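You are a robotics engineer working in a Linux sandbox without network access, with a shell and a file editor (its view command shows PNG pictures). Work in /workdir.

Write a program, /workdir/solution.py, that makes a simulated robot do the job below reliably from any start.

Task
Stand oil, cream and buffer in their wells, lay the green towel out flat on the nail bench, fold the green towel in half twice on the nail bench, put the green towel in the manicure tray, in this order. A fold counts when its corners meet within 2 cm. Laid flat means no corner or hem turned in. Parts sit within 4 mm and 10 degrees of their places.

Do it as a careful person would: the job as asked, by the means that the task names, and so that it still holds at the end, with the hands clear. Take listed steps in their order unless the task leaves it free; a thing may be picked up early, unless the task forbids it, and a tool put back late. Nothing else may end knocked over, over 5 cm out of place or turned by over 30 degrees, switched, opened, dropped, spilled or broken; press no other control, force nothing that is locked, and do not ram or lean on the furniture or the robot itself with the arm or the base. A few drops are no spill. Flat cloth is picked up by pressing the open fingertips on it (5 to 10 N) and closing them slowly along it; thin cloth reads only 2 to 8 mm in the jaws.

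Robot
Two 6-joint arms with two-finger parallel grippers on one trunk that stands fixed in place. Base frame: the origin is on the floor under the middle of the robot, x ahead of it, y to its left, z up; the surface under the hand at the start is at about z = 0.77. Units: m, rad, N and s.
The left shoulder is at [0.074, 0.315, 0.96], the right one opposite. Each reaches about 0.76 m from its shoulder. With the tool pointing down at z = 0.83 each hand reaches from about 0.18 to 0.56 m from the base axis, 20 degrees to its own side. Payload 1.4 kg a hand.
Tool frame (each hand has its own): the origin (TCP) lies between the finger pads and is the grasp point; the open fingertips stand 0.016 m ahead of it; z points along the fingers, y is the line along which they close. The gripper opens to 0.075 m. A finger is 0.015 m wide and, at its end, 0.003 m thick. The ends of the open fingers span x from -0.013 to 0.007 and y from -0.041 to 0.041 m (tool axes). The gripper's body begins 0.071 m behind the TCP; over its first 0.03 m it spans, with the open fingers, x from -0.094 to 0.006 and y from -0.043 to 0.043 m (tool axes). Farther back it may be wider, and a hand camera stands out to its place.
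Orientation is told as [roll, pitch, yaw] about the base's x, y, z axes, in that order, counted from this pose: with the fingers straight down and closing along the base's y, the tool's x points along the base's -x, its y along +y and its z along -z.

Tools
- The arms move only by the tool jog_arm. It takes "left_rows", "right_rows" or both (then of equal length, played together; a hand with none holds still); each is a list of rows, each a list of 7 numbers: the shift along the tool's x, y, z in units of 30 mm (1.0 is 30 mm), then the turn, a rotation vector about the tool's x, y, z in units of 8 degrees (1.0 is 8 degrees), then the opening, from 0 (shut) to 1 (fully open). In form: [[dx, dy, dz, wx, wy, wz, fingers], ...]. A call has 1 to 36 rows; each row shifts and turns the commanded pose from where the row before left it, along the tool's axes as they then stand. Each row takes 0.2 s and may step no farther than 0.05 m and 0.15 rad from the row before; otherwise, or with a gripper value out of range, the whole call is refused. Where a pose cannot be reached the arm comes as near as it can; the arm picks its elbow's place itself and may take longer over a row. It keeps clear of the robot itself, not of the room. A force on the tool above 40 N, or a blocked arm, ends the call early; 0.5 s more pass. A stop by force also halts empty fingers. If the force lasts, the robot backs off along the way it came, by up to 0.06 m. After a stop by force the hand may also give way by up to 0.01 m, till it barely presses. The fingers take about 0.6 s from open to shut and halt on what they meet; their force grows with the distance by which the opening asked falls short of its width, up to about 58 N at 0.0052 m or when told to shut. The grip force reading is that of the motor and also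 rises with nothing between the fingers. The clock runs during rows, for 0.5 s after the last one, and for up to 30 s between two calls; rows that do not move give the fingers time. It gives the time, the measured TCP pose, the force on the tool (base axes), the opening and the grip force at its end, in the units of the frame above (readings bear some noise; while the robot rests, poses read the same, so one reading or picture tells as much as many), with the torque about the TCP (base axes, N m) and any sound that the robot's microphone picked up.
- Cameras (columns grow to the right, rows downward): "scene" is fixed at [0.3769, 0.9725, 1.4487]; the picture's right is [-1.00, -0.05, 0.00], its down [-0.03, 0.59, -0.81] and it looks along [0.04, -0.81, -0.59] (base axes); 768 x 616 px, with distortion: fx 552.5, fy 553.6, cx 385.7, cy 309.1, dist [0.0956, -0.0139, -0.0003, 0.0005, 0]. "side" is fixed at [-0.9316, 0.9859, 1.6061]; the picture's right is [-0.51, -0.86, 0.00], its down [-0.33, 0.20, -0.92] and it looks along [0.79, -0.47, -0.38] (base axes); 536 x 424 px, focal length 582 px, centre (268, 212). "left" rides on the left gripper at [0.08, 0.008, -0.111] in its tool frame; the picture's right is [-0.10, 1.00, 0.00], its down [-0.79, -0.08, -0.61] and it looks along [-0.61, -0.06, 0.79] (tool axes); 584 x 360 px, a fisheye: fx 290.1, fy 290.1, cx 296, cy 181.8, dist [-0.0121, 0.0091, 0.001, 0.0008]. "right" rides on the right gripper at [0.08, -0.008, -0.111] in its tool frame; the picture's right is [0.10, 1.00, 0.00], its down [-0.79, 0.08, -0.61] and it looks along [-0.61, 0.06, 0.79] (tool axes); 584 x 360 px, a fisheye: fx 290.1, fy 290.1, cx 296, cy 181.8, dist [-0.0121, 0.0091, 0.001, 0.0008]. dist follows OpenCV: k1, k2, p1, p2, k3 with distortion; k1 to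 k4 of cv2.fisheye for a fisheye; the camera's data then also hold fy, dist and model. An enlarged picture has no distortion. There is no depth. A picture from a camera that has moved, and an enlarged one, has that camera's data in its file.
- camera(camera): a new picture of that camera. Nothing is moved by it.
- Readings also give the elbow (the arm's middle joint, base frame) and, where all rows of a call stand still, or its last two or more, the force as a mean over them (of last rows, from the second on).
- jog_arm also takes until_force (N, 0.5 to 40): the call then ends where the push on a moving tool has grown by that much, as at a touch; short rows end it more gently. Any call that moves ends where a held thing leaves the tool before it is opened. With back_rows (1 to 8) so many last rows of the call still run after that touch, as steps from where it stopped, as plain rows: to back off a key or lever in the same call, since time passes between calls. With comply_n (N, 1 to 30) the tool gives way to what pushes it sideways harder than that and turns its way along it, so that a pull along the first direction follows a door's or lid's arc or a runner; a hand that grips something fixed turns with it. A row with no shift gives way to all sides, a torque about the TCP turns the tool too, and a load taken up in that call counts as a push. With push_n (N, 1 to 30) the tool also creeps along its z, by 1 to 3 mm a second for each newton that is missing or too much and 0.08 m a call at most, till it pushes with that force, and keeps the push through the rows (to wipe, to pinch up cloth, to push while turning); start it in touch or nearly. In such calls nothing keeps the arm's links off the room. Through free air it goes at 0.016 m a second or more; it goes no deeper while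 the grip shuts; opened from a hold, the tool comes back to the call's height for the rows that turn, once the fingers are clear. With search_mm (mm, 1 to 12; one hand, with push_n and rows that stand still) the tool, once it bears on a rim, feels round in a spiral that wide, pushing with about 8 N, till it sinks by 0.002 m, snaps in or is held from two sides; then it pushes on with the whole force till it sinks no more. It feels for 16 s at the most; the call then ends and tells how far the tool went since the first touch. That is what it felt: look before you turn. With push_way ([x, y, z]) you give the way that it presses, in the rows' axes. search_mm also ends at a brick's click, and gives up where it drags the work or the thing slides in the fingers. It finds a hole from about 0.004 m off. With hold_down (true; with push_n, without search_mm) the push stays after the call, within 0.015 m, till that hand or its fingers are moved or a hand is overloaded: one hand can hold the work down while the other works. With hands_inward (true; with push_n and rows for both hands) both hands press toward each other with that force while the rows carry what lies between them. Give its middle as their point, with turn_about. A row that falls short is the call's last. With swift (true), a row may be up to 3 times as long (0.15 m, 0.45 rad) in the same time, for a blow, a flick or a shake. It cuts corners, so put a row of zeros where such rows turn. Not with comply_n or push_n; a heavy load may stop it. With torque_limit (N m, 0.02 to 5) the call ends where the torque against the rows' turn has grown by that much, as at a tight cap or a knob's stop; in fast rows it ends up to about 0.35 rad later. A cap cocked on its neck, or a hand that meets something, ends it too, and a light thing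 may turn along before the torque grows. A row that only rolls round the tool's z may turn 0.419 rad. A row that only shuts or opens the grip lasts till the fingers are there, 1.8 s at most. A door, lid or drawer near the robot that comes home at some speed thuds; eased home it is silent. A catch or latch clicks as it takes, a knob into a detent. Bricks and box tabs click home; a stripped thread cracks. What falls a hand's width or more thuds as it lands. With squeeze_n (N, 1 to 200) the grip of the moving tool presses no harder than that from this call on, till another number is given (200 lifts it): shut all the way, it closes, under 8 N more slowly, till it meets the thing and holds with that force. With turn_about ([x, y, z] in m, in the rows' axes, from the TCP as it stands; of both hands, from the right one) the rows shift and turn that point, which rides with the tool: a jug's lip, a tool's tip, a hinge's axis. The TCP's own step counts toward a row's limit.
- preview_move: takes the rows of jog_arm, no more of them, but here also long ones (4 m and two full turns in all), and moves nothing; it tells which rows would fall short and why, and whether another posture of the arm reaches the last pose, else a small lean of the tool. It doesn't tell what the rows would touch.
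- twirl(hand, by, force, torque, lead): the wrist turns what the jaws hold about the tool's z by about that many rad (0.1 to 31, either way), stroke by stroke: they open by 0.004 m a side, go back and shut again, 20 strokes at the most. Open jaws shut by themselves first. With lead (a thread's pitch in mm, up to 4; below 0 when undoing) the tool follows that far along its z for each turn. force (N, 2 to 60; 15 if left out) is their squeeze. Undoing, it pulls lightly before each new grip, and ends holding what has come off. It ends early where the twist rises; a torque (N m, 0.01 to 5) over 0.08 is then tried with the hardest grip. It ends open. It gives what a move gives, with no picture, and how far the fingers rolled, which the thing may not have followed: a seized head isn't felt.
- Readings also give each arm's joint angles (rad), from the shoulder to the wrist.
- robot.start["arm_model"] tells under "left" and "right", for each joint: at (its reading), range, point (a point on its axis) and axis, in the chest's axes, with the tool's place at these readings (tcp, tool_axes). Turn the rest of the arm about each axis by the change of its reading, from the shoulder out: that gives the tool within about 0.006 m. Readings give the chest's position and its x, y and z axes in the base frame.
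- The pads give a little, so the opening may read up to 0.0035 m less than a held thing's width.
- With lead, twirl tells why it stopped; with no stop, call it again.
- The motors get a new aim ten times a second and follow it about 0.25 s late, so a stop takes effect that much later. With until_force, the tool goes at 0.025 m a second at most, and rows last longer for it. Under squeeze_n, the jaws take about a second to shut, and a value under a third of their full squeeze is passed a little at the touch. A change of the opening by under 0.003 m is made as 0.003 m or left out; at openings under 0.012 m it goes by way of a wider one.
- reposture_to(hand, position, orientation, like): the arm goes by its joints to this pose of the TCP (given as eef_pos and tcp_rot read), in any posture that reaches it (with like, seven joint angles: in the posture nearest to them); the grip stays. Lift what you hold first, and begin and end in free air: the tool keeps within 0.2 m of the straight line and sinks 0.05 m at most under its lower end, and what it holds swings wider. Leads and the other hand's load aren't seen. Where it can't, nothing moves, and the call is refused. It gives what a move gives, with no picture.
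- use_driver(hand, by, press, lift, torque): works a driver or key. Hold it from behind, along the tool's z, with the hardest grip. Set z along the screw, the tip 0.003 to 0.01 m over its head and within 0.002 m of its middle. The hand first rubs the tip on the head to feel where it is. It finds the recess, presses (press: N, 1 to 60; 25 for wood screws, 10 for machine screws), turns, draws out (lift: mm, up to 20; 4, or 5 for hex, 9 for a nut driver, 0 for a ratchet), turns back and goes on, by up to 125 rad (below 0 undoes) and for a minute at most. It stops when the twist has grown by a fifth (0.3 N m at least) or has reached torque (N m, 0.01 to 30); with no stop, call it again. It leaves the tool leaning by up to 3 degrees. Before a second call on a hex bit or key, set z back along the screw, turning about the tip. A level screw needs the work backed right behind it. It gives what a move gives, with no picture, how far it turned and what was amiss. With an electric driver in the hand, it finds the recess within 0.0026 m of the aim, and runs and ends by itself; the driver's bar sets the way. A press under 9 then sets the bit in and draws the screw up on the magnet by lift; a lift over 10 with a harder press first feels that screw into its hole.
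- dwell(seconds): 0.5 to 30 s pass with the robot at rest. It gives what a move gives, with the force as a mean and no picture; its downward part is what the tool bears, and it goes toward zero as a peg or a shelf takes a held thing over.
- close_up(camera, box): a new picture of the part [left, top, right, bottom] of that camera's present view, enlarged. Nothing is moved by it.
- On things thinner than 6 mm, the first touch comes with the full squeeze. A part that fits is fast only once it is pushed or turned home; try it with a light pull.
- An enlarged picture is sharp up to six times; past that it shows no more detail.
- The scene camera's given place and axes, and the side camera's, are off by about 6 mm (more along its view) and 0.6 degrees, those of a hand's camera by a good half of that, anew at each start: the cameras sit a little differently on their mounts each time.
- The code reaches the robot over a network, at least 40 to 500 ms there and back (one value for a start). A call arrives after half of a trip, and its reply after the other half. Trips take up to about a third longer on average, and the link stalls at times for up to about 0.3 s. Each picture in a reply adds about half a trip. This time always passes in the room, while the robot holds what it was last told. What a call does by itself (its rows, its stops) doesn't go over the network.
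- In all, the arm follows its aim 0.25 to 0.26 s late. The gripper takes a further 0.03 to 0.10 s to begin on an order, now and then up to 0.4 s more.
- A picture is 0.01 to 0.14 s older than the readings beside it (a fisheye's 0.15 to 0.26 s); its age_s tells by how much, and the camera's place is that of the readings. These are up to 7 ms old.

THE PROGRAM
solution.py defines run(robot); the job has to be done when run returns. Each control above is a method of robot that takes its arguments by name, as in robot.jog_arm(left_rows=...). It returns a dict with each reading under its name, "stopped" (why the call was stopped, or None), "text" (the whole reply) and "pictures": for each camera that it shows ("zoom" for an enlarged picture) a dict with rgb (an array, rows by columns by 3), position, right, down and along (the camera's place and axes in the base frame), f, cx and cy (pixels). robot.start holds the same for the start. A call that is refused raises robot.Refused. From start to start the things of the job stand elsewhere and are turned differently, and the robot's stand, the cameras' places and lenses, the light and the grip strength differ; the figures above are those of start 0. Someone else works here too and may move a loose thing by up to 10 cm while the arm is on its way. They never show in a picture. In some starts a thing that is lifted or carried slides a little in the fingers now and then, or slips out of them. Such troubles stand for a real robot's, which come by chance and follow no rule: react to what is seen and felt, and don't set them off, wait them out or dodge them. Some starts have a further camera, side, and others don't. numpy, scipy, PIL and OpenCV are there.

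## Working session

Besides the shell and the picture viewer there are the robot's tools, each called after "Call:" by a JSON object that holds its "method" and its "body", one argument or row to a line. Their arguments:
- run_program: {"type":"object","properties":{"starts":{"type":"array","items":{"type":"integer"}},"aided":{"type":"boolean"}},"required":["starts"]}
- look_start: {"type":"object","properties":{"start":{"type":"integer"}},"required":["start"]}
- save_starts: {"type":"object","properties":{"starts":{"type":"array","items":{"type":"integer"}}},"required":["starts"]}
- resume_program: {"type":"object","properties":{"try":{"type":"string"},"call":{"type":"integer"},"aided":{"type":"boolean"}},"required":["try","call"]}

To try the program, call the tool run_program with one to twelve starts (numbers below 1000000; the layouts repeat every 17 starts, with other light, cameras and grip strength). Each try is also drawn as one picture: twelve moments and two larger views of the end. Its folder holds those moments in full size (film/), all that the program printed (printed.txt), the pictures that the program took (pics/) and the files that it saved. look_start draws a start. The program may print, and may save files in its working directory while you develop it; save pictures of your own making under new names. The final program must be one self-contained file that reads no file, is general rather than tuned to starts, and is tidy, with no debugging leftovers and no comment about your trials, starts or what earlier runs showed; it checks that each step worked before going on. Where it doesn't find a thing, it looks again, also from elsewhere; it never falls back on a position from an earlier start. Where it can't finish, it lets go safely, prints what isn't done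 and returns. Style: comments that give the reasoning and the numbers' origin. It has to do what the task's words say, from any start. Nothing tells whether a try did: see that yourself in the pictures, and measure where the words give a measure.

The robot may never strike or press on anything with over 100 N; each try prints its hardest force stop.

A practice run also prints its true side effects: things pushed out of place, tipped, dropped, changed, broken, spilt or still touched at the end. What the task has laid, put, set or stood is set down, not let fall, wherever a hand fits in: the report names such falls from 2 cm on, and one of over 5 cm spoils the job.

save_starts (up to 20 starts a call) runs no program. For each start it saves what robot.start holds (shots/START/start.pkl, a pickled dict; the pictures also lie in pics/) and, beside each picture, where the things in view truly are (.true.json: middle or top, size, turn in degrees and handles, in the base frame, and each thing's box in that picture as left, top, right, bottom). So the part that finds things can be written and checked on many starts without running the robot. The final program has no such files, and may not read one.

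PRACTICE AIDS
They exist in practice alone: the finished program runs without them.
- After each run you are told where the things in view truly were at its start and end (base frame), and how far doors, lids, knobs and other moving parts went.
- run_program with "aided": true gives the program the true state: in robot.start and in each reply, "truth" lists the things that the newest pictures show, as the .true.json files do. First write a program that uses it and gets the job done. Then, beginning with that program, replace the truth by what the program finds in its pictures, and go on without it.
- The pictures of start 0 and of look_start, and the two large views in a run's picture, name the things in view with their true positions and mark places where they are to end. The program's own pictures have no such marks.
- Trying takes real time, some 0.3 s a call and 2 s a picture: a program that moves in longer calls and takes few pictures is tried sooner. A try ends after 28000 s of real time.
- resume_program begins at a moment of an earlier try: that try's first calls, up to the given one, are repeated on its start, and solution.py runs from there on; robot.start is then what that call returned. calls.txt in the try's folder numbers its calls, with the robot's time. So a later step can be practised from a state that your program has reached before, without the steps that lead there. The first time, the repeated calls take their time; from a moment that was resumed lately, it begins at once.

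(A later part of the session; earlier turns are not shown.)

```bash
cd /workdir; cat src/a_head.py src/b_arm.py src/c_rig.py
```

```text
"""Stand oil, cream and buffer in their wells; lay the green towel flat, fold it twice, put it in the tray."""
import copy
import itertools

import cv2
import numpy as np
from scipy import ndimage
from scipy.optimize import least_squares
from scipy.spatial.transform import Rotation

BENCH_Z = 0.77      # the task's height of the bench; the calibration makes it exact
UP = np.array([0.0, 0.0, 1.0])
DOWN = np.diag([-1.0, 1.0, -1.0])   # the tool's axes at roll = pitch = yaw = 0
TIP = np.array([0.0, 0.0, 0.016])   # the fingertips, in the tool's axes
HANDS = ("left", "right")


class Trouble(Exception):
    """A step cannot be completed."""


class Lost(Trouble):
    """A thing is not where it should be, or no longer in the fingers: the step has to start afresh."""


def unit(v):
    v = np.asarray(v, float)
    return v / (np.linalg.norm(v, axis=-1, keepdims=True) + 1e-12)


def wrap(angle, period=2 * np.pi):
    return (angle + period / 2) % period - period / 2


def rot_x(a):
    c, s = np.cos(a), np.sin(a)
    return np.array([[1, 0, 0], [0, c, -s], [0, s, c]])


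def rot_y(a):
    c, s = np.cos(a), np.sin(a)
    return np.array([[c, 0, s], [0, 1, 0], [-s, 0, c]])


def rot_z(a):
    c, s = np.cos(a), np.sin(a)
    return np.array([[c, -s, 0], [s, c, 0], [0, 0, 1]])


def rot_vec(w):
    return Rotation.from_rotvec(w).as_matrix()


def vec_of(R):
    return Rotation.from_matrix(R).as_rotvec()


def aim(yaw=0.0, lean=0.0, roll=0.0):
    """Tool axes: rolled about the fingers' own line, leant away from the camera's side, then yawed."""
    return rot_z(yaw) @ rot_y(-lean) @ rot_z(roll) @ DOWN


def at(xy, z):
    return np.array([xy[0], xy[1], z], float)


def heading(v):
    return np.arctan2(v[1], v[0])


def way(angle):
    return np.array([np.cos(angle), np.sin(angle)])


def dist(a, b):
    return float(np.linalg.norm(np.asarray(a, float) - np.asarray(b, float)))


# ---------------------------------------------------------------------------------------------- arms

class Chain:
    """Closed-form kinematics of one arm, with its sizes taken from the robot's own arm model.

    The joints are a turret, three parallel pitch joints, a side tilt and a roll whose axis meets the tilt's.
    Angles count from: arm plane ahead, upper arm upright, each link in line with the one before it.
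    """

    USED = [0, 1, 3, 4, 5, 6]   # the model lists a seventh joint that does not move

    def __init__(self, model, chest):
        point = np.array(model["point"])[self.USED] + chest
        axis = unit(np.array(model["axis"])[self.USED])
        tcp, R = np.array(model["tcp"]) + chest, np.array(model["tool_axes"]).T
        wrist = point[5] + axis[5] * np.dot(point[4] - point[5], axis[5])
        self.base = at(point[0], point[1][2])
        self.ahead = dist(point[1][:2], point[0][:2])
        self.links = [dist(point[1], point[2]), dist(point[2], point[3]), dist(point[3], wrist)]
        self.tcp = R.T @ (tcp - wrist)
        q = self.solve(tcp, R)
        self.sign = np.sign(np.sum(self.jacobian(q)[3:].T * axis, axis=1))
        self.zero = q - self.sign * np.array(model["at"])[self.USED]
        self.low, self.high = np.sort(self.sign[:, None] * np.array(model["range"])[self.USED]
                                      + self.zero[:, None], axis=1).T

    def angles(self, readings):
        return self.sign * np.array(readings)[self.USED] + self.zero

    def frames(self, q):
        """The joints' points from the turret to the wrist, and the axes of the last link and of the tool."""
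        turret = rot_z(q[0])
        points = [self.base, self.base + turret[:, 0] * self.ahead]
        for length, pitch in zip(self.links, np.cumsum(q[1:4])):
            link = turret @ rot_y(pitch)
            points.append(points[-1] + link[:, 2] * length)
        return points, link, link @ rot_x(q[4]) @ rot_z(q[5])

    def pose(self, q):
        points, _, R = self.frames(q)
        return points[-1] + R @ self.tcp, R

    def jacobian(self, q):
        points, link, R = self.frames(q)
        axes = np.array([UP, link[:, 1], link[:, 1], link[:, 1], link[:, 0], R[:, 2]])
        levers = points[-1] + R @ self.tcp - np.array(points + points[-1:])
        return np.vstack([np.cross(axes, levers).T, axes.T])

    def solve(self, p, R):
        """Elbow-up angles for a pose; beyond the reach the elbow's angle comes out negative."""
        wrist = p - R @ self.tcp - self.base
        turret = heading(wrist)
        M = rot_z(-turret) @ R
        pitch = np.arctan2(M[0, 2], M[2, 2]) % (2 * np.pi)
        N = rot_y(-pitch) @ M
        a, b, c = self.links
        x = np.hypot(wrist[0], wrist[1]) - self.ahead - c * np.sin(pitch)
        z = wrist[2] - c * np.cos(pitch)
        cos_elbow = (x * x + z * z - a * a - b * b) / (2 * a * b)
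        elbow = np.arccos(max(cos_elbow, -1.0)) if cos_elbow <= 1 else 1 - cos_elbow
        shoulder = np.arctan2(x, z) - np.arctan2(b * np.sin(elbow), a + b * np.cos(elbow))
        return np.array([turret, shoulder, elbow, wrap(pitch - shoulder - elbow),
                         np.arctan2(-N[1, 2], N[2, 2]), np.arctan2(-N[0, 1], N[0, 0])])


def hand_blocks(gap):
    """Corners (tool axes) of convex blocks round each finger, the body, the wrist and the camera.

    Sizes are the task's, with the fingers' taper and the camera's box taken from pictures.
    """
    finger = np.array([[0.007, 0, 0.016], [-0.013, 0, 0.016], [0.007, 0.004, 0.016], [-0.013, 0.004, 0.016],
                       [0, 0, -0.071], [-0.085, 0, -0.071], [-0.005, 0.03, -0.06], [-0.08, 0.03, -0.06]])
    boxes = [((0.006, -0.094), (-0.046, 0.046), (-0.071, -0.101)), ((-0.008, -0.08), (-0.036, 0.036), (-0.101, -0.2)),
             ((0.07, 0.092), (-0.018, 0.018), (-0.101, -0.123)), ((0.0, 0.07), (-0.012, 0.012), (-0.11, -0.125))]
    return ([(finger + [0, gap / 2, 0]) * [1, side, 1] for side in (-1, 1)]
            + [np.array(list(itertools.product(*box))) for box in boxes])


def hand_points(p, R, gap):
    """Points, a centimetre apart at the most, on all edges and diagonals of the hand's blocks."""
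    first, second = np.triu_indices(8, 1)
    t = np.linspace(0, 1, 11)[:, None, None]
    return p + np.vstack([(t * b[first] + (1 - t) * b[second]).reshape(-1, 3) for b in hand_blocks(gap)]) @ R.T


class Solid:
    """An upright obstacle: a rectangle of these half sides, rounded out by a radius, up to a top."""

    def __init__(self, xy, top, half=(0.0, 0.0), yaw=0.0, radius=0.0):
        self.xy, self.top, self.half, self.R, self.radius = np.array(xy[:2]), top, half, rot_z(yaw)[:2, :2], radius

    def distance(self, points):
        beside = np.maximum(abs((points[:, :2] - self.xy) @ self.R) - self.half, 0)
        return np.maximum(np.hypot(*beside.T) - self.radius, points[:, 2] - self.top).min()


def clearance(points, solids):
    return min((solid.distance(points) for solid in solids), default=1.0)


HAND = np.vstack(hand_blocks(0.075))
# The wrist's motor, from the wrist's point and in the last link's axes, as measured in pictures of the arm.
MOTOR = np.array(list(itertools.product((-0.105, 0.035), (-0.036, 0.036), (-0.04, 0.04))))


class Arm:
    """One arm: what it reads, where it truly is, and what it was last told.

    The readings differ from the truth by an offset in each joint and a shift of the whole arm, both found by
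    calibrate(). Friction makes each joint rest a little behind its command, on the side it came from.
    """

    PLAY = np.array([5, 17, 18, 14, 12, 11]) * 1e-3     # rad: measured lag of each joint behind its command
    SAG = np.array([0, 2, -5, 2, 0, 0]) * 1e-3          # rad: the part of that lag that gravity gives
    MARGIN = np.array([0.1, 0.1, 0.1, 0.05, 0.1, 0.06])  # rad kept from the joints' ends, room for the lead
    STRAIGHT = 0.25                                     # rad: a straighter elbow is too near the singularity

    def __init__(self, name, start):
        self.name = name
        self.side = 1 if name == "left" else -1
        self.chain = Chain(start["arm_model"][name], np.array(start["chest position"]))
        self.offset, self.shift = np.zeros(6), np.zeros(3)
        self.mount_turn, self.mount_shift = np.zeros(3), np.zeros(3)
        self.fence = np.array([9.0, 9.0])   # the near right corner (x, y) of the ground that the mirror takes
        self.sides = np.zeros(6)            # the side of its play on which each joint's command lies
        self.read(start)
        self.command = self.q.copy()
        self.grip = min(self.gap / 0.075, 1.0)

    def read(self, reply):
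        self.reading = (np.array(reply[self.name + "_eef_pos"]),
                        Rotation.from_euler("xyz", reply[self.name + "_tcp_rot"]).as_matrix() @ DOWN)
        self.q = self.chain.angles(reply[self.name + "_joint angles"])
        p, R = self.chain.pose(self.q)
        # The pose is read with more digits than the angles, so it refines them.
        miss = np.r_[self.reading[0] - p, 0.2 * vec_of(self.reading[1] @ R.T)]
        J = self.chain.jacobian(self.q) * np.array([1, 1, 1, 0.2, 0.2, 0.2])[:, None]
        self.q = self.q + np.linalg.solve(J.T @ J + 0.002 * np.eye(6), J.T @ miss)
        self.gap = reply[self.name + "_opening"]
        self.force = np.array(reply[self.name + "_contact_force"])

    def pose(self, q=None):
        """The true pose of the TCP."""
        p, R = self.chain.pose((self.q if q is None else q) + self.offset)
        return p + self.shift, R

    def solve(self, p, R):
        """The readings at which the TCP truly has this pose."""
        return self.chain.solve(np.asarray(p) - self.shift, R) - self.offset

    def trespass(self, q):
        """How far the hand or the wrist reaches over the fence, whose side slants so that paths can round it."""
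        points, link, R = self.chain.frames(q + self.offset)
        body = points[-1] + self.shift + np.vstack([(self.chain.tcp + HAND) @ R.T, MOTOR @ link.T])
        return np.max(body[:, 0] - self.fence[0] - 2 * np.maximum(self.fence[1] - body[:, 1], 0))

    def room(self, p, R):
        """How far (rad) the pose keeps from the joints' limits and the fence; negative if it is not to be had."""
        q = self.solve(p, R)
        joints = min(np.min(q - self.chain.low - self.MARGIN), np.min(self.chain.high - self.MARGIN - q),
                     q[2] - self.STRAIGHT)
        return joints if joints < 0 else min(joints, -5 * self.trespass(q))

    def outward(self, p):
        """The heading from the turret to a point: the yaw at which the arm reaches farthest."""
        return heading(np.asarray(p)[:2] - self.chain.base[:2])

    def least_lean(self, p, yaw, least=0.0, most=1.6):
        """The smallest lean at which the tool reaches p with this yaw, or None."""
        for lean in np.arange(least, most + 1e-6, 0.025):
            if self.room(p, aim(yaw, lean)) > 0.02:
                return lean
        return None

    def tool_at(self, tip, yaw, least=0.0):
        """Axes that bring the fingertips to a place, as upright as may be; the yaw gives way if it must."""
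        out = self.outward(tip)
        for share in (1, 0.8, 0.6, 0.4, 0.2, 0):
            for lean in np.arange(least, 1.6, 0.025):
                R = aim(out + share * wrap(yaw - out), lean)
                # Leant far over, the camera hangs lower than the fingertips.
                if self.room(tip - R @ TIP, R) > 0.02 and tip[2] + (R @ [0.092, 0, -0.117])[2] > BENCH_Z + 0.012:
                    return R
        raise Lost("a place is out of the %s arm's reach" % self.name)

    def view_of(self, xy, yaw):
        """A pose from which the hand's camera sees a place on the bench from 0.3 m above it."""
        for lean, ahead in itertools.product(np.arange(0, 1.0, 0.05), (0.36, 0.2)):
            R = aim(yaw, lean)
            # Up to 0.55 rad ahead of the fingers' own line, nothing of the hand is in the camera's way.
            p = at(xy[:2] - way(yaw) * 0.3 * np.tan(lean + ahead), BENCH_Z + 0.3) - R @ [0.08, 0, -0.111]
            if self.room(p, R) > 0.02:
                return p, R
        raise Lost("the %s hand cannot look there" % self.name)

    def yaw(self):
        return heading(self.pose()[1][:, 1]) - np.pi / 2

    def lean(self):
        return np.arccos(np.clip(-self.pose()[1][2, 2], -1, 1))

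    def tip(self):
        p, R = self.pose()
        return p + R @ TIP

    def lead(self, path):
        """Commands for a path of angles: each joint is told to run ahead by its play, the way it moves."""
        ahead = np.clip(self.command - self.q - self.SAG, -1.4 * self.PLAY, 1.4 * self.PLAY)
        before, commands = self.q, []
        for q in path:
            step = q - before
            goal = np.sign(step) * np.maximum(0.85 * self.PLAY, np.sign(step) * ahead)
            ahead = ahead + np.clip(goal - ahead, -8 * abs(step), 8 * abs(step))
            commands.append(self.limited(q + ahead + self.SAG))
            before = q
        return commands

    def limited(self, q):
        return np.clip(q, np.maximum(self.chain.low + 0.015, [-9, -9, 0.12, -9, -9, -9]), self.chain.high - 0.015)

    def row(self, q0, q1, grip):
        (p0, R0), (p1, R1) = self.chain.pose(q0), self.chain.pose(q1)
        return [*(R0.T @ (p1 - p0) / 0.03).tolist(), *(np.degrees(vec_of(R0.T @ R1)) / 8).tolist(), float(grip)]


class Rig:
    """Both arms and the cameras, in true base coordinates."""

    ROW_TIME = 0.2

    def __init__(self, robot):
        self.robot = robot
        self.left, self.right = self.arms = [Arm(name, robot.start) for name in HANDS]
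        self.scene_turn, self.scene_shift = np.zeros(3), np.zeros(3)
        self.scene_frame = View(robot.start["pictures"]["scene"])
        self.reply = robot.start

    def other(self, arm):
        return self.right if arm is self.left else self.left

    def take(self, reply):
        self.reply = reply
        for arm in self.arms:
            arm.read(reply)

    def play(self, commands, grips=None, **options):
        """Send joint commands, one per row. Returns None, or why the call ended early."""
        count = max(len(c) for c in commands.values())
        plan = {arm: [arm.command] + list(c) + [c[-1]] * (count - len(c)) for arm, c in commands.items()}
        rows = {arm: [] for arm in plan}
        ends = []
        for k in range(count):
            # A row may be 0.05 m and 0.15 rad long; both hands' rows are split alike to stay in step.
            whole = [arm.row(qs[k], qs[k + 1], 0) for arm, qs in plan.items()]
            parts = int(max(max(np.linalg.norm(r[:3]) * 0.03 / 0.047, np.linalg.norm(r[3:6]) * 8 / 8.2)
                            for r in whole)) + 1
            for part in range(parts):
                ends.append({arm: qs[k] + (qs[k + 1] - qs[k]) * (part + 1) / parts for arm, qs in plan.items()})
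                for arm, qs in plan.items():
                    grip = grips[arm][k] if grips and arm in grips else arm.grip
                    rows[arm].append(arm.row(qs[k] + (qs[k + 1] - qs[k]) * part / parts, ends[-1][arm], grip))
        for first in range(0, len(ends), 36):
            last = min(first + 36, len(ends))
            self.take(self.robot.jog_arm(**{arm.name + "_rows": r[first:last] for arm, r in rows.items()}, **options))
            short = [value for key, value in self.reply.items() if "out of reach" in key]
            for arm in plan:
                arm.command, arm.grip = ends[last - 1][arm], rows[arm][last - 1][6]
            if self.reply["stopped"] or short:
                # The robot has put the command back to about where the tool is.
                for arm in plan:
                    arm.command = arm.q + arm.SAG
                log("stopped:", self.reply["stopped"] or short)
                return self.reply["stopped"] or short[0]
        return None

    def follow(self, paths, rest=1, free=True, **options):
        """Run paths of joint angles, one set per row, with the lead that cancels friction."""
        commands = {arm: arm.lead(list(path) + [path[-1]] * rest) for arm, path in paths.items()}
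        before = {arm: arm.q for arm in paths}
        stopped = self.play(commands, **options)
        if free and not stopped:
            for arm, path in paths.items():
                # A joint that ended in a clear move rests one play behind its command. That tells where the
                # command really is, which stops and pushes change without saying by how much.
                step = path[-1] - ([before[arm]] + list(path))[max(len(path) - 3, 0)]
                likely = arm.q + arm.SAG + np.sign(step) * arm.PLAY
                arm.command = arm.command + 0.6 * (abs(step) > 0.02) * (likely - arm.command)
                arm.sides = np.clip((arm.command - arm.q - arm.SAG) / arm.PLAY, -1, 1)
        return stopped

    def move(self, goals, speed=0.2, joints=False, **options):
        """Move to a pose (position, axes), or through a list of poses, for each arm in goals, in step."""
        goals = {arm: [arm.pose()] + (goal if isinstance(goal, list) else [goal]) for arm, goal in goals.items()}
        legs = max(len(g) for g in goals.values()) - 1
        goals = {arm: g + [g[-1]] * (legs + 1 - len(g)) for arm, g in goals.items()}
        lengths = [max(max(dist(g[k][0], g[k + 1][0]), 0.3 * np.linalg.norm(vec_of(g[k][1].T @ g[k + 1][1])))
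                       for g in goals.values()) + 1e-6 for k in range(legs)]
        marks = np.r_[0, np.cumsum(lengths)]
        count = int(np.ceil(marks[-1] / (speed * self.ROW_TIME)))
        paths = {arm: [] for arm in goals}
        for s in np.interp(np.linspace(0, marks[-1], count + 1)[1:], marks, np.arange(legs + 1)):
            k = min(int(s), legs - 1)
            for arm, g in goals.items():
                (p0, R0), (p1, R1), t = g[k], g[k + 1], s - k
                if joints:
                    q = (1 - t) * arm.solve(p0, R0) + t * arm.solve(p1, R1)
                else:
                    q = arm.solve((1 - t) * np.asarray(p0) + t * np.asarray(p1), R0 @ rot_vec(t * vec_of(R0.T @ R1)))
                over = arm.trespass(q)
                if over > 0:
                    p, R = arm.pose(q)
                    q = arm.solve(p - [over, 0, 0], R)
                paths[arm].append(q)
        for arm, path in paths.items():
            beyond = max(np.abs(arm.limited(q) - q).max() for q in path)
            if beyond > 0.06:
                raise Lost("a pose is out of the %s arm's reach" % arm.name)
            paths[arm] = [arm.limited(q) for q in path]
        return self.follow(paths, **options)

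    def settle(self, goals, within=0.002, tries=4):
        """Repeat small corrections until each tool is within this distance of its goal; a degree counts as 1 mm."""
        for _ in range(tries):
            off = {arm: (p, R) for arm, (p, R) in goals.items()
                   if max(dist(arm.pose()[0], p), 0.057 * np.linalg.norm(vec_of(arm.pose()[1].T @ R))) > within}
            if not off or self.move(off, speed=0.1):
                return

    def inch(self, arm, steps):
        """Urge some joints on by a few mrad and let the others rest. Joints stick and slip, so this has to be repeated."""
        sides = np.sign(steps)
        self.play({arm: [arm.command + 0.6 * arm.PLAY * (sides - arm.sides) + steps] * 2})
        arm.sides = sides

    def fingers(self, openings, rows=1, **options):
        """Set the fingers (1 is fully open) over so many rows, without moving."""
        return self.play({arm: [arm.command] * rows for arm in openings},
                         {arm: np.linspace(arm.grip, to, rows + 1)[1:] for arm, to in openings.items()}, **options)

    def park(self, *arms):
        """Swing the arms out to the sides, behind the bench's front edge, where they hide nothing."""
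        goals = {}
        for arm in arms or self.arms:
            goal = np.array([0.2, 0.53 * arm.side, 1.02]), aim(0.9 * arm.side, 0.25)
            if dist(arm.pose()[0], goal[0]) > 0.03:
                goals[arm] = goal
        if goals:
            self.travel(goals)

    def travel(self, goals, height=0.94, **options):
        """Go to far poses by way of a height that clears everything on the bench in front of the mirror."""
        paths = {}
        for arm, (p1, R1) in goals.items():
            p0, R0 = arm.pose()
            paths[arm] = [self.raised(arm, p0, R0, height), self.raised(arm, p1, R1, height), (p1, R1)]
        return self.move(paths, joints=True, speed=0.22, **options)

    @staticmethod
    def raised(arm, p, R, height):
        """The pose lifted to a height; leant outward and drawn in as far as the arm needs to get there."""
        if p[2] >= height:
            return p, R
        out = at(unit((p - arm.chain.base)[:2]), 0)
        for more in np.linspace(0, 1, 21):
            for back in np.linspace(0, 0.1 * more, 3):
                pose = at(p, height) - back * out, rot_vec(more * np.cross(out, UP)) @ R
                if arm.room(*pose) > 0:
                    return pose
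        return p, R

    def look(self, arm=None, at_points=None):
        """A picture from an arm's camera or the scene camera, enlarged to these points if some are given."""
        name = arm.name if arm else "scene"
        if at_points is None:
            picture = self.robot.camera(camera=name)["pictures"][name]
        else:
            frame = self.placed(self.scene_frame.copy(), None) if arm is None else self.hand_frame(arm)
            uv, size = frame.project(at_points), np.array(frame.rgb.shape[1::-1])
            low, high = np.clip(uv.min(0), 0, size - 60), np.clip(uv.max(0), 60, size)
            box = [int(low[0]), int(low[1]), int(high[0]), int(high[1])]
            picture = self.robot.close_up(camera=name, box=box)["pictures"]["zoom"]
        return self.placed(View(picture), arm)

    def hand_frame(self, arm):
        """The view that the arm's camera has now, without taking a picture."""
        start = self.robot.start
        view = View(start["pictures"][arm.name])
        p, R = Arm(arm.name, start).reading
        view.p, view.R = arm.reading[0] + arm.reading[1] @ R.T @ (view.p - p), arm.reading[1] @ R.T @ view.R
        return self.placed(view, arm)

    def placed(self, view, arm):
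        """Put a picture's camera where the calibration says it truly is."""
        view.arm = arm
        if arm is None:
            view.given = view.p, view.R
        else:
            p, R = arm.reading
            view.q, view.given = arm.q, (R.T @ (view.p - p), R.T @ view.R)
        view.p, view.R = self.camera_pose(view)
        view.hands = [(a.pose(), a.gap) for a in self.arms]
        return view

    def camera_pose(self, view):
        p, R = view.given
        if view.arm is None:
            return p + self.scene_shift, rot_vec(self.scene_turn) @ R
        tcp, axes = view.arm.pose(view.q)
        return tcp + axes @ (p + view.arm.mount_shift), axes @ rot_vec(view.arm.mount_turn) @ R
```

```bash
cd /workdir; cat src/h_cloth.py src/g_bench.py src/x_dev.py src/x_run.py; cat sh2.py fake.py
```

```text
# -------------------------------------------------------------------------------------- seeing the towel

LONG, SHORT = 0.40, 0.27    # the towel's sides, measured in pictures of it lying flat
CLOTH_Z = BENCH_Z + 0.003   # the top of one layer


def greenness(view):
    """Above zero on the towel. Its green exceeds its red by 6 to 25 %; on wood, white and grey it does not."""
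    r, g, b = np.moveaxis(blurred(view.rgb, 0.8), -1, 0)
    return np.minimum((g - r) / (g + r + 20), (g - b) / (g + b + 20) + 0.02) - 0.02


class Cloth:
    """The towel's outline from above, as far as some pictures show it."""

    plan = Plan((0.12, -0.72), (0.9, 0.66), 0.0015)

    def __init__(self, views, z=CLOTH_Z):
        # Each spot is taken from the nearest camera that sees it.
        nearest, green = np.full(self.plan.shape, np.inf), np.full(self.plan.shape, np.nan)
        for view in views:
            image = self.plan.draw(view, np.where(view.hidden(), np.float32("nan"), greenness(view)), z, np.nan)
            away = np.where(np.isnan(image), np.inf, np.linalg.norm(self.plan.xy - view.p[:2], axis=-1))
            green, nearest = np.where(away < nearest, image, green), np.minimum(away, nearest)
        self.views, self.z = views, z  #DEV
        self.unseen = ndimage.binary_dilation(np.isnan(green), iterations=2)
        green = ndimage.binary_opening(green > 0, iterations=1)
        # A finger may cut the towel in two in the picture, so pieces count as one across narrow hidden strips.
        near = ndimage.distance_transform_edt(~green) < 0.03 / self.plan.step
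        labels, count = ndimage.label(green | (near & self.unseen))
        sizes = np.bincount(labels[green], minlength=count + 1)
        self.mask = ndimage.binary_fill_holes(green & (labels == np.argmax(sizes)))
        self.area = self.mask.sum() * self.plan.step ** 2
        self.inside = ndimage.distance_transform_edt(self.mask) * self.plan.step
        bare = ndimage.binary_dilation(~self.mask & ~self.unseen, iterations=2)
        self.outline = self.plan.xy[self.mask & bare & (self.inside < 1.1 * self.plan.step)]

    def extreme(self, direction, near=None, within=1.0):
        """The outline's farthest point in a direction, of those within some distance of a place."""
        points = self.outline
        if near is not None:
            points = points[np.linalg.norm(points - near, axis=1) < within]
        if len(points) < 20:
            raise Lost("the towel is not where it was expected")
        reach = points @ unit(direction)
        return points[reach > reach.max() - 0.001].mean(0)

    def rectangle(self):
        """The corners of the least rectangle round the towel: near left, near right, far right, far left."""
        if len(self.outline) < 20:
            raise Lost("the towel is not in sight")
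        box = cv2.boxPoints(cv2.minAreaRect((self.outline * 1000).astype(np.float32))) / 1000
        box = box[np.argsort([heading(c - box.mean(0)) for c in box])]
        return np.roll(box, -np.argmax(box @ [-1, 1]), axis=0)

    def shortfall(self, corners):
        """How far the bare bench reaches into a rectangle, at the worst place."""
        depth = np.full(self.plan.shape, np.inf)
        for a, b in zip(corners, np.roll(corners, -1, axis=0)):
            depth = np.minimum(depth, (self.plan.xy - a) @ way(heading(b - a) + np.pi / 2))
        return depth[~self.mask & ~self.unseen].max()

    def is_corner(self, point):
        """Whether the outline makes about a right angle at a point, as a corner that lies free does."""
        ring = [point + radius * way(a) for radius in (0.03, 0.05) for a in np.radians(np.arange(0, 360, 2))]
        angle = 360 * np.mean(self.plan.value(self.mask, ring))
        log('  angle', mm(point), round(angle), 'true off', mm(off_corner(point)))
        return 65 < angle < 110


class Bench:
    """The free stretch of bench to the right of the tray.

    A place on it is given as u from the front edge, v to the left of its middle and h above it.
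    """

    def __init__(self, views, tray):
        plan = Plan(tray.p[:2] - [0.3, 0.9], tray.p[:2] + [0.3, 0.1], 0.002)
        xs, ys = plan.xy[:, 0, 0], plan.xy[0, :, 1]
        tray_side = tray.box(0)[:, 1].min()
        beside = (ys < tray_side - 0.02) & (ys > tray_side - 0.3)
        # The bench is a warmer colour than the floor and all that stands on it. Each camera has its own cast,
        # so warmth is counted in units of what that camera sees beside the tray.
        maps = []
        for view in views:
            r, _, b = np.moveaxis(blurred(view.rgb, 1.0), -1, 0)
            warmth = plan.draw(view, np.where(view.hidden(), np.float32("nan"), (r - b) / (r + b + 20)), BENCH_Z, np.nan)
            patch = warmth[abs(xs - tray.p[0] - 0.03) < 0.13][:, beside]
            if np.isfinite(patch).mean() > 0.1:
                maps.append(warmth / np.nanmedian(patch))
        maps = np.array(maps)
        rise = np.nansum(np.clip(maps[:, 3:] - maps[:, :-3], -0.3, 0.3)[:, :, beside], axis=(0, 2))
        self.edge = xs[np.argmax(rise * (xs[3:] < tray.p[0] - 0.1))] + 1.5 * plan.step
        # A tall thing hides bench from some cameras only, so a spot is bare if any of them sees it bare.
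        bare = np.nan_to_num(maps).max(0) > 0.72
        taken = lambda near, far: bare[(xs > self.edge + near) & (xs < self.edge + far)].mean(0) < 0.4
        right = ys[taken(0.26, 0.32) & (ys < tray_side - 0.1)].max(initial=ys[0])
        self.middle = min((right + tray_side) / 2, right + 0.24)
        # The blurriest picture sets each border, about 1 cm inside the mirror's foot.
        self.mirror_end = ys[taken(0.335, 0.385) & (ys > self.middle)].min(initial=ys[-1]) - 0.02
        # The dust extractor is 75 mm high, and its knob reaches to 0.22 m from the edge.
        self.extractor = Solid([self.edge + 0.33, right - 0.15], BENCH_Z + 0.075, (0.11, 0.153))

    def place(self, u, v, h=0.0):
        return np.array([self.edge + u, self.middle + v, BENCH_Z + h])

# ---- development only
import pickle, time, os
np.set_printoptions(precision=4,suppress=True,linewidth=200)
RIG=[None]; LOG=[]; T0=time.time(); D=np.radians
def log(*a):
    r=RIG[0]
    with open('log.txt','a') as f: print('%6.1f %4d #%d'%(r.reply.get('time',0) if r else 0,time.time()-T0,r.robot.n if r else 0),*a,file=f)
def mm(v): return np.round(np.asarray(v)*1000,1)
def true(name,rig=None):
    for t in (rig or RIG[0]).robot.truth:
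        if t['name']==name and 'top' not in t: return t
def keep(name,obj): pickle.dump(obj,open(name+'.pkl','wb'))
def cal_state(rig): return [(a.offset,a.shift,a.mount_turn,a.mount_shift) for a in rig.arms],rig.scene_turn,rig.scene_shift
def set_cal(rig,st):
    for a,s in zip(rig.arms,st[0]): a.offset,a.shift,a.mount_turn,a.mount_shift=s
    rig.scene_turn,rig.scene_shift=st[1:]
class Rec:
    """counts calls, keeps the truth and the readings"""
    def __init__(s,robot,start=None,n=0):
        s.r=robot; s.start=start or robot.start; s.n=n; s.Refused=robot.Refused; s.truth=robot.start.get('truth',[]); s.rows=[]
    def __getattr__(s,name):
        f=getattr(s.r,name)
        def call(**k):
            r=f(**k); s.n+=1
            if r.get('truth'):
                new={(t['name'],'top' in t) for t in r['truth']}
                s.truth=list(r['truth'])+[t for t in s.truth if (t['name'],'top' in t) not in new]
            return r
        return call
def sid(robot):
    p=np.array(robot.start['pictures']['scene']['position']); return '%s'%('_'.join('%.4f'%v for v in p))
def checkpoint(rig,tag,**extra):
    st={k:v for k,v in rig.robot.start.items()}
    keep('ck_'+tag,dict(start=st,n=rig.robot.n,cal=cal_state(rig),cmd=[(a.command,a.grip) for a in rig.arms],**extra)); log('checkpoint',tag)
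def resumed(robot,path):
    d=pickle.load(open(path,'rb')); rig=RIG[0]=Rig(Rec(robot,d['start'],d['n'])); set_cal(rig,d['cal'])
    now=robot.start if 'left_eef_pos' in robot.start else rig.robot.dwell(seconds=0.5)
    rig.take(now)
    for a,c in zip(rig.arms,d['cmd']):
        a.command,a.grip=c if c[0] is not None else (a.q+a.SAG,c[1])
    return rig,d
def variant(name):
    k=0
    while True:
        try: os.close(os.open('/workdir/cache/var_%s_%d'%(name,k),os.O_CREAT|os.O_EXCL)); return k
        except FileExistsError: k+=1
def dev_setup(rig):
    """calibrate, or take it from the cache of this very start (development only)"""
    key='/workdir/cache/c_%s.pkl'%sid(rig.robot)
    if os.path.exists(key):
        st,tp,ty,bd,fence=pickle.load(open(key,'rb')); set_cal(rig,st); log('cached'); tray=Tray(tp[:2],ty)
        bench=Bench.__new__(Bench); bench.__dict__.update(bd); bench.extractor=Solid.__new__(Solid); bench.extractor.__dict__.update(bd['extractor'])
        for a in rig.arms: a.fence=fence
    else:
        tray,views=calibrate(rig); bench=Bench(views,tray)
        for a in rig.arms: a.fence[1]=bench.mirror_end
        data=pickle.dumps((cal_state(rig),tray.p,tray.yaw,dict(bench.__dict__,extractor=bench.extractor.__dict__),rig.left.fence)); open(key,'wb').write(data)
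    T=true('manicure tray'); top=[t for t in rig.robot.truth if t['name']=='nail bench']
    if T and top:
        turn=wrap(tray.yaw-D(T['yaw'])); GAUGE[:]=[rot_z(turn),tray.p-rot_z(turn)@at(T['centre'][:2],tray.p[2])]
        top=gauge(top[0]['top'])
        log('bench edge',mm(bench.edge-top[0]+0.215),'middle',mm(bench.middle-top[1]),'mirror',mm(bench.mirror_end-top[1]-0.26),'gauge %.1f'%np.degrees(turn))
    return tray,bench
GAUGE=[np.eye(3),np.zeros(3)]
def gauge(p): return np.asarray(p)@GAUGE[0].T+GAUGE[1]
def off_corner(xy): return np.linalg.norm(corners()[:,:2]-xy,axis=1).min() if true('green towel') else -1
_look=Rig.look
def look(self,arm=None,at_points=None):
    import sys
    return keepview(_look(self,arm,at_points),TAG.pop() if TAG else sys._getframe(1).f_code.co_name.strip('<>'))
Rig.look=look; TAG=[]
def corners(rig=None): return gauge(true('green towel',rig)['own_corners'])
def tw():
    t=true('green towel')
    return (str(np.round(corners()*1000-[0,0,770]).astype(int).tolist())+' open %.2f top %.3f'%(t['lies_open'],t['top_z'])+str({k:v for k,v in t.items() if k not in('name','centre','corners','top_z','own_corners','lies_open','box')} or '')) if t else ''
def keepview(v,tag):
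    rig=RIG[0]; LOG.append(0)
    pickle.dump(dict(tag=tag,cam=v.arm.name if v.arm else 'scene',pic=v.picture,p=v.p,R=v.R,towel=true('green towel'),poses=[a.pose() for a in rig.arms],gaps=[a.gap for a in rig.arms],gauge=list(GAUGE)),open('s%03d_%s.pkl'%(len(LOG),tag),'wb')); return v
def snap(rig,tag,arm=None,pts=None):
    if SNAP: TAG.append(tag); rig.look(arm,pts)
    return ''
SNAP=True
def resume_any(robot,n,call=0):
    st=pickle.load(open('/workdir/shots/%d/start.pkl'%n,'rb')); rig=RIG[0]=Rig(Rec(robot,st,call)); rig.tray,rig.bench=dev_setup(rig)
    rig.take(rig.robot.dwell(seconds=0.5))
    for a in rig.arms: a.command=a.q+a.SAG; a.grip=0.0 if a.gap<0.016 else min(a.gap/0.075,1)
    return rig

NAMES={'oil':'cuticle oil','cream':'hand cream','buffer':'nail buffer'}
def true_foot(item):
    t=true(NAMES[item.name]); return gauge(t['centre'])-[0,0,item.height/2] if t else None
def off_item(item):
    t=true(NAMES[item.name])
    if not t or item.foot is None: return None
    return list(mm(item.foot-true_foot(item)))+([round(np.degrees(wrap(item.yaw-heading(GAUGE[0][:,0])-D(t['yaw']),np.pi/2)),1)] if item.square else [])
def snap_item(rig,item,held):
    if not true(NAMES[item.name]): return ''
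    snap(rig,'held',rig.left); p,R=rig.left.pose(); t=true(NAMES[item.name])
    return 'true-model %s %s'%(mm(true_foot(item)-p-R@held[0]),{k:v for k,v in t.items() if k not in('name','centre','size','box')})
SWEEP=1

def guarded(f):
    def run(robot):
        try: f(robot)
        except Trouble as t:
            import traceback; log('TROUBLE',t,[f.name for f in traceback.extract_tb(t.__traceback__)][2:]); print('trouble',t)
        except Exception as e:
            import traceback; open('log.txt','a').write(traceback.format_exc()); print('CRASH',repr(e)[:150])
        log('end')
    return run

def keep_sight(item,views,foot,axes,tray):
    LOG.append(0); t=true(NAMES[item.name])
    keep('g%03d_%s'%(len(LOG),item.name),dict(name=item.name,views=[dict(pic=v.picture,p=v.p,R=v.R,hands=v.hands) for v in views],foot=foot,axes=axes,tray=(tray.p,tray.yaw),true=true_foot(item),t=t)); return ''

@guarded
def run(robot):
    global SWEEP
    rig=RIG[0]=Rig(Rec(robot))
    tray,bench=dev_setup(rig)
    hands=Hands(rig,bench,tray.solids()+[bench.extractor])
    Spreader(hands).run()
    checkpoint(rig,'flat')
"sh2.py RUN starts regex [cols]: top views (hand cameras) or plain pictures (scene), with true corners"
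import sys,re
from sv import *
run,starts,pat=sys.argv[1:4]; ims=[]; RAW='-r' in sys.argv
for n in starts.split(','):
    for f in sorted(glob.glob(f'runs/{run}_start{n}/s[0-9]*.pkl')):
        if not re.search(pat,f.split('/')[-1]): continue
        v=load(f); t=v.d['towel']; C=np.array(t['own_corners'])@v.d['gauge'][0].T+v.d['gauge'][1] if t else None
        if v.d['cam']=='scene' or RAW:
            z=400/v.rgb.shape[1]; im=cv2.resize(v.rgb,None,fx=z,fy=z,interpolation=cv2.INTER_AREA)[:300].copy(); uv=v.project(C)*z if t else []
        else:
            c=v.on_level(v.project(v.p+v.R@[0,-0.3,1]),0.773); P=S.Plan((c[0]-0.14,c[1]-0.24),(c[0]+0.22,c[1]+0.24),0.0012)
            im=P.draw(v,v.rgb,0.773)[::-1,::-1].copy(); uv=(np.array(P.shape)-1-(C[:,:2]-P.low)/P.step)[:,::-1] if t else []
        for k,q in enumerate(uv): cv2.putText(im,str(k),(int(q[0])-3,int(q[1])+4),0,0.4,(255,0,0),1)
        cv2.putText(im,n+' '+f.split('/')[-1][:-4]+' '+v.d['cam'][0],(4,14),0,0.5,(255,255,0),1); ims.append(im)
save(grid(ims,4),'a.png'); print(len(ims))
"""A stand-in robot for dry runs: ideal kinematics, no physics. Pictures show a fixed green polygon."""
import sys, pickle, json, numpy as np, cv2, os
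from scipy.spatial.transform import Rotation
import solution as S
class Fake:
    class Refused(Exception): pass
    def __init__(s,i,poly=None):
        s.start=pickle.load(open(f'/workdir/shots/{i}/start.pkl','rb'))
        s.truth=json.load(open(f'/workdir/shots/{i}/pics/000_scene.true.json'))['things']; s.start['truth']=s.truth
        s.arms={n:S.Arm(n,s.start) for n in S.HANDS}; s.cmd={n:a.reading for n,a in s.arms.items()}
        s.pose=dict(s.cmd); s.gap={n:0.075 for n in S.HANDS}; s.t=0; s.poly=poly; s.rel={}; s.trace=[]
        for n in S.HANDS:
            v=S.View(s.start['pictures'][n]); p,R=s.cmd[n]; s.rel[n]=(R.T@(v.p-p),R.T@v.R)
    def reply(s,**k):
        r=dict(stopped=None,time=s.t,truth=s.truth,**k)
        for n,(p,R) in s.pose.items():
            ch=s.arms[n].chain; q=ch.solve(p,R); a=np.zeros(7); a[ch.USED]=(q-ch.zero)*ch.sign
            r.update({n+'_eef_pos':list(p),n+'_tcp_rot':list(Rotation.from_matrix(R@S.DOWN.T).as_euler('xyz')),n+'_joint angles':list(a),n+'_opening':s.gap[n],n+'_contact_force':[0,0,0],n+'_moment':[0,0,0]})
        return r
    def jog_arm(s,**k):
        for n in S.HANDS:
            rows=k.get(n+'_rows')
            if not rows: continue
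            assert len(rows)<=36
            ch=s.arms[n].chain; q=ch.solve(*s.pose[n])
            for r in rows:
                p,R=s.cmd[n]; assert np.linalg.norm(r[:3])*0.03<=0.05 and np.linalg.norm(r[3:6])*np.radians(8)<=0.15 and 0<=r[6]<=1,r
                s.cmd[n]=(p+R@np.array(r[:3])*0.03,R@S.rot_vec(np.radians(8)*np.array(r[3:6])))
                c=ch.solve(*s.cmd[n])-S.Arm.SAG; q=np.clip(q,c-S.Arm.PLAY,c+S.Arm.PLAY)
                p,R=ch.pose(q); p[2]+=max(0,0.773-(p+R@S.TIP)[2]); s.pose[n]=(p,R); s.gap[n]=max(0.0035,r[6]*0.075); s.trace.append((n,p,R,s.gap[n]))
        s.t+=0.2*max(len(k.get(n+'_rows') or []) for n in S.HANDS)+0.7
        return s.reply()
    def dwell(s,seconds): s.t+=seconds; return s.reply()
    def shot(s,n):
        pic=dict(s.start['pictures'][n])
        if n!='scene':
            p,R=s.pose[n]; pic['position']=p+R@s.rel[n][0]; pic['right'],pic['down'],pic['along']=(R@s.rel[n][1]).T
        v=S.View(pic); im=np.empty_like(v.rgb); im[:]=(200,150,90)
        P=np.concatenate([np.linspace(a,b,30) for a,b in zip(s.poly,np.roll(s.poly,-1,0))]); 
        cv2.fillPoly(im,[(np.clip(v.project(np.c_[P,np.full(len(P),0.773)]),-3e3,3e3)*16).astype(np.int32)],(80,130,80),cv2.LINE_AA,4); pic['rgb']=im; return pic
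    def camera(s,camera): return dict(pictures={camera:s.shot(camera)},truth=s.truth)
    def close_up(s,camera,box): return dict(pictures={'zoom':s.shot(camera)},truth=s.truth)
def go(i,fn=None):
    os.makedirs('/tmp/fk',exist_ok=True); os.chdir('/tmp/fk'); os.system('rm -f /tmp/fk/*')
    f=Fake(i); b=[t for t in f.truth if t['name']=='nail bench'][0]['top']; tr=[t for t in f.truth if t['name']=='manicure tray'][0]
    e=b[0]-0.215; m=min((tr['centre'][1]-0.145+b[1]-0.26)/2,b[1]-0.02)
    f.poly=np.array([[e+0.02,m-0.2],[e+0.29,m-0.2],[e+0.29,m+0.2],[e+0.02,m+0.2]])
    S.keepview=lambda v,t:v; S.SNAP=False
    rig=S.RIG[0]=S.Rig(S.Rec(f)); tray=S.Tray(tr['centre'][:2],np.radians(tr['yaw'])); B=S.Bench.__new__(S.Bench); B.edge,B.middle,B.mirror_end=e,m,b[1]+0.26
    B.extractor=S.Solid([e+0.33,b[1]-0.41],0.845,(0.11,0.153))
    for a in rig.arms: a.fence=np.array([tray.p[0]+0.158,B.mirror_end])
    hands=S.Hands(rig,B,tray.solids()+[B.extractor]); f.tray=tray
    fn(f,hands)
    cl=min((S.clearance(S.hand_points(p,R,g),hands.solids),n,tuple(np.round(p-B.place(0,0),2))) for n,p,R,g in f.trace[::2]); print(' clear',cl,'time',round(f.t))
def step(name,fn,*a):
    try: return fn(*a)
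    except S.Trouble as t: print('  ',name,repr(t))
def spread(f,h):
    sp=S.Spreader(h); L,R=h.rig.arms; P=f.poly
    step('grab',sp.grab); d=step('drag',sp.drag); step('rel',h.release,[R])
    c=step('insp',sp.inspect); print('  flat',sp.is_flat(c)); step('near',sp.take_near_hem,c)
    step('out',sp.lay_outward,0.36,0.224,0.26); step('out2',sp.lay_outward,0.29,0.258,0.3); step('in',sp.lay_inward); step('near',sp.take_near_hem,c); h.stretched(0.18,[(0.1,0.1)]); step('long',sp.take_long_hem)
if __name__=='__main__':
    for i in map(int,sys.argv[2:]): print('start',i); go(i,globals()[sys.argv[1]])
```

```bash
cd /workdir; python3 sh2.py 017 1,10,12,15 'survey|hang'; cat sv.py; cat lg.py
```

```text
26
import glob,pickle,numpy as np,cv2
from tools import *
import solution as S
def load(f):
    d=pickle.load(open(f,'rb')); v=S.View(d['pic']); v.p,v.R=d['p'],d['R']; v.hands=list(zip(d['poses'],d['gaps'])); v.d=d; return v
def top(v,low=(0.22,-0.42),high=(0.75,0.35),step=0.0015):
    plan=S.Plan(low,high,step); return plan,plan.draw(v,np.where(v.hidden()[...,None],0,v.rgb).astype(np.uint8),0.773)
def cloth_im(c,low=(0.22,-0.5),high=(0.8,0.35)):
    "top view of a Cloth: nearest camera's colours, unseen blue, outline red; up = +x, left = +y"
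    P=c.plan; im=np.zeros(P.shape+(3,),np.uint8); near=np.full(P.shape,np.inf)
    for v in c.views:
        ok=np.isfinite(P.draw(v,np.where(v.hidden(),np.float32('nan'),np.float32(0)),c.z,np.nan)); d=np.where(ok,np.linalg.norm(P.xy-v.p[:2],axis=-1),np.inf)
        im[d<near]=P.draw(v,v.rgb,c.z)[d<near]; near=np.minimum(near,d)
    im[c.unseen]=(0,0,90); ij=np.round((c.outline-P.low)/P.step).astype(int); im[ij[:,0],ij[:,1]]=(255,0,0)
    a=((np.array(low)-P.low)/P.step).astype(int); b=((np.array(high)-P.low)/P.step).astype(int)
    return im[a[0]:b[0],a[1]:b[1]][::-1,::-1].copy()
import sys,re,glob
def short(l):
    l=re.sub(r'np\.(float|int)64\((.*?)\)',r'\2',l.rstrip()); l=re.sub(r'array\((.*?)\)',r'\1',l)
    l=re.sub(r"\{'box.*",'',l)
    if not FULL: l=re.sub(r'\[\[.*?\]\] ','',l)
    l=re.sub(r' +',' ',l); return l
FULL='-f' in sys.argv
a=[x for x in sys.argv[1:] if x!='-f']
pat=a[2] if len(a)>2 else '.'
for s in a[1].split(','):
  for f in sorted(glob.glob('runs/%s_start%s/log.txt'%(a[0],s))):
    print('==',f[5:-8])
    for l in open(f):
        if re.search(pat,l): l=short(l).split(' ',3 if l[0]==' ' else 2); print(l[1] if l[0]=='' else l[0],l[-1][:230])
```

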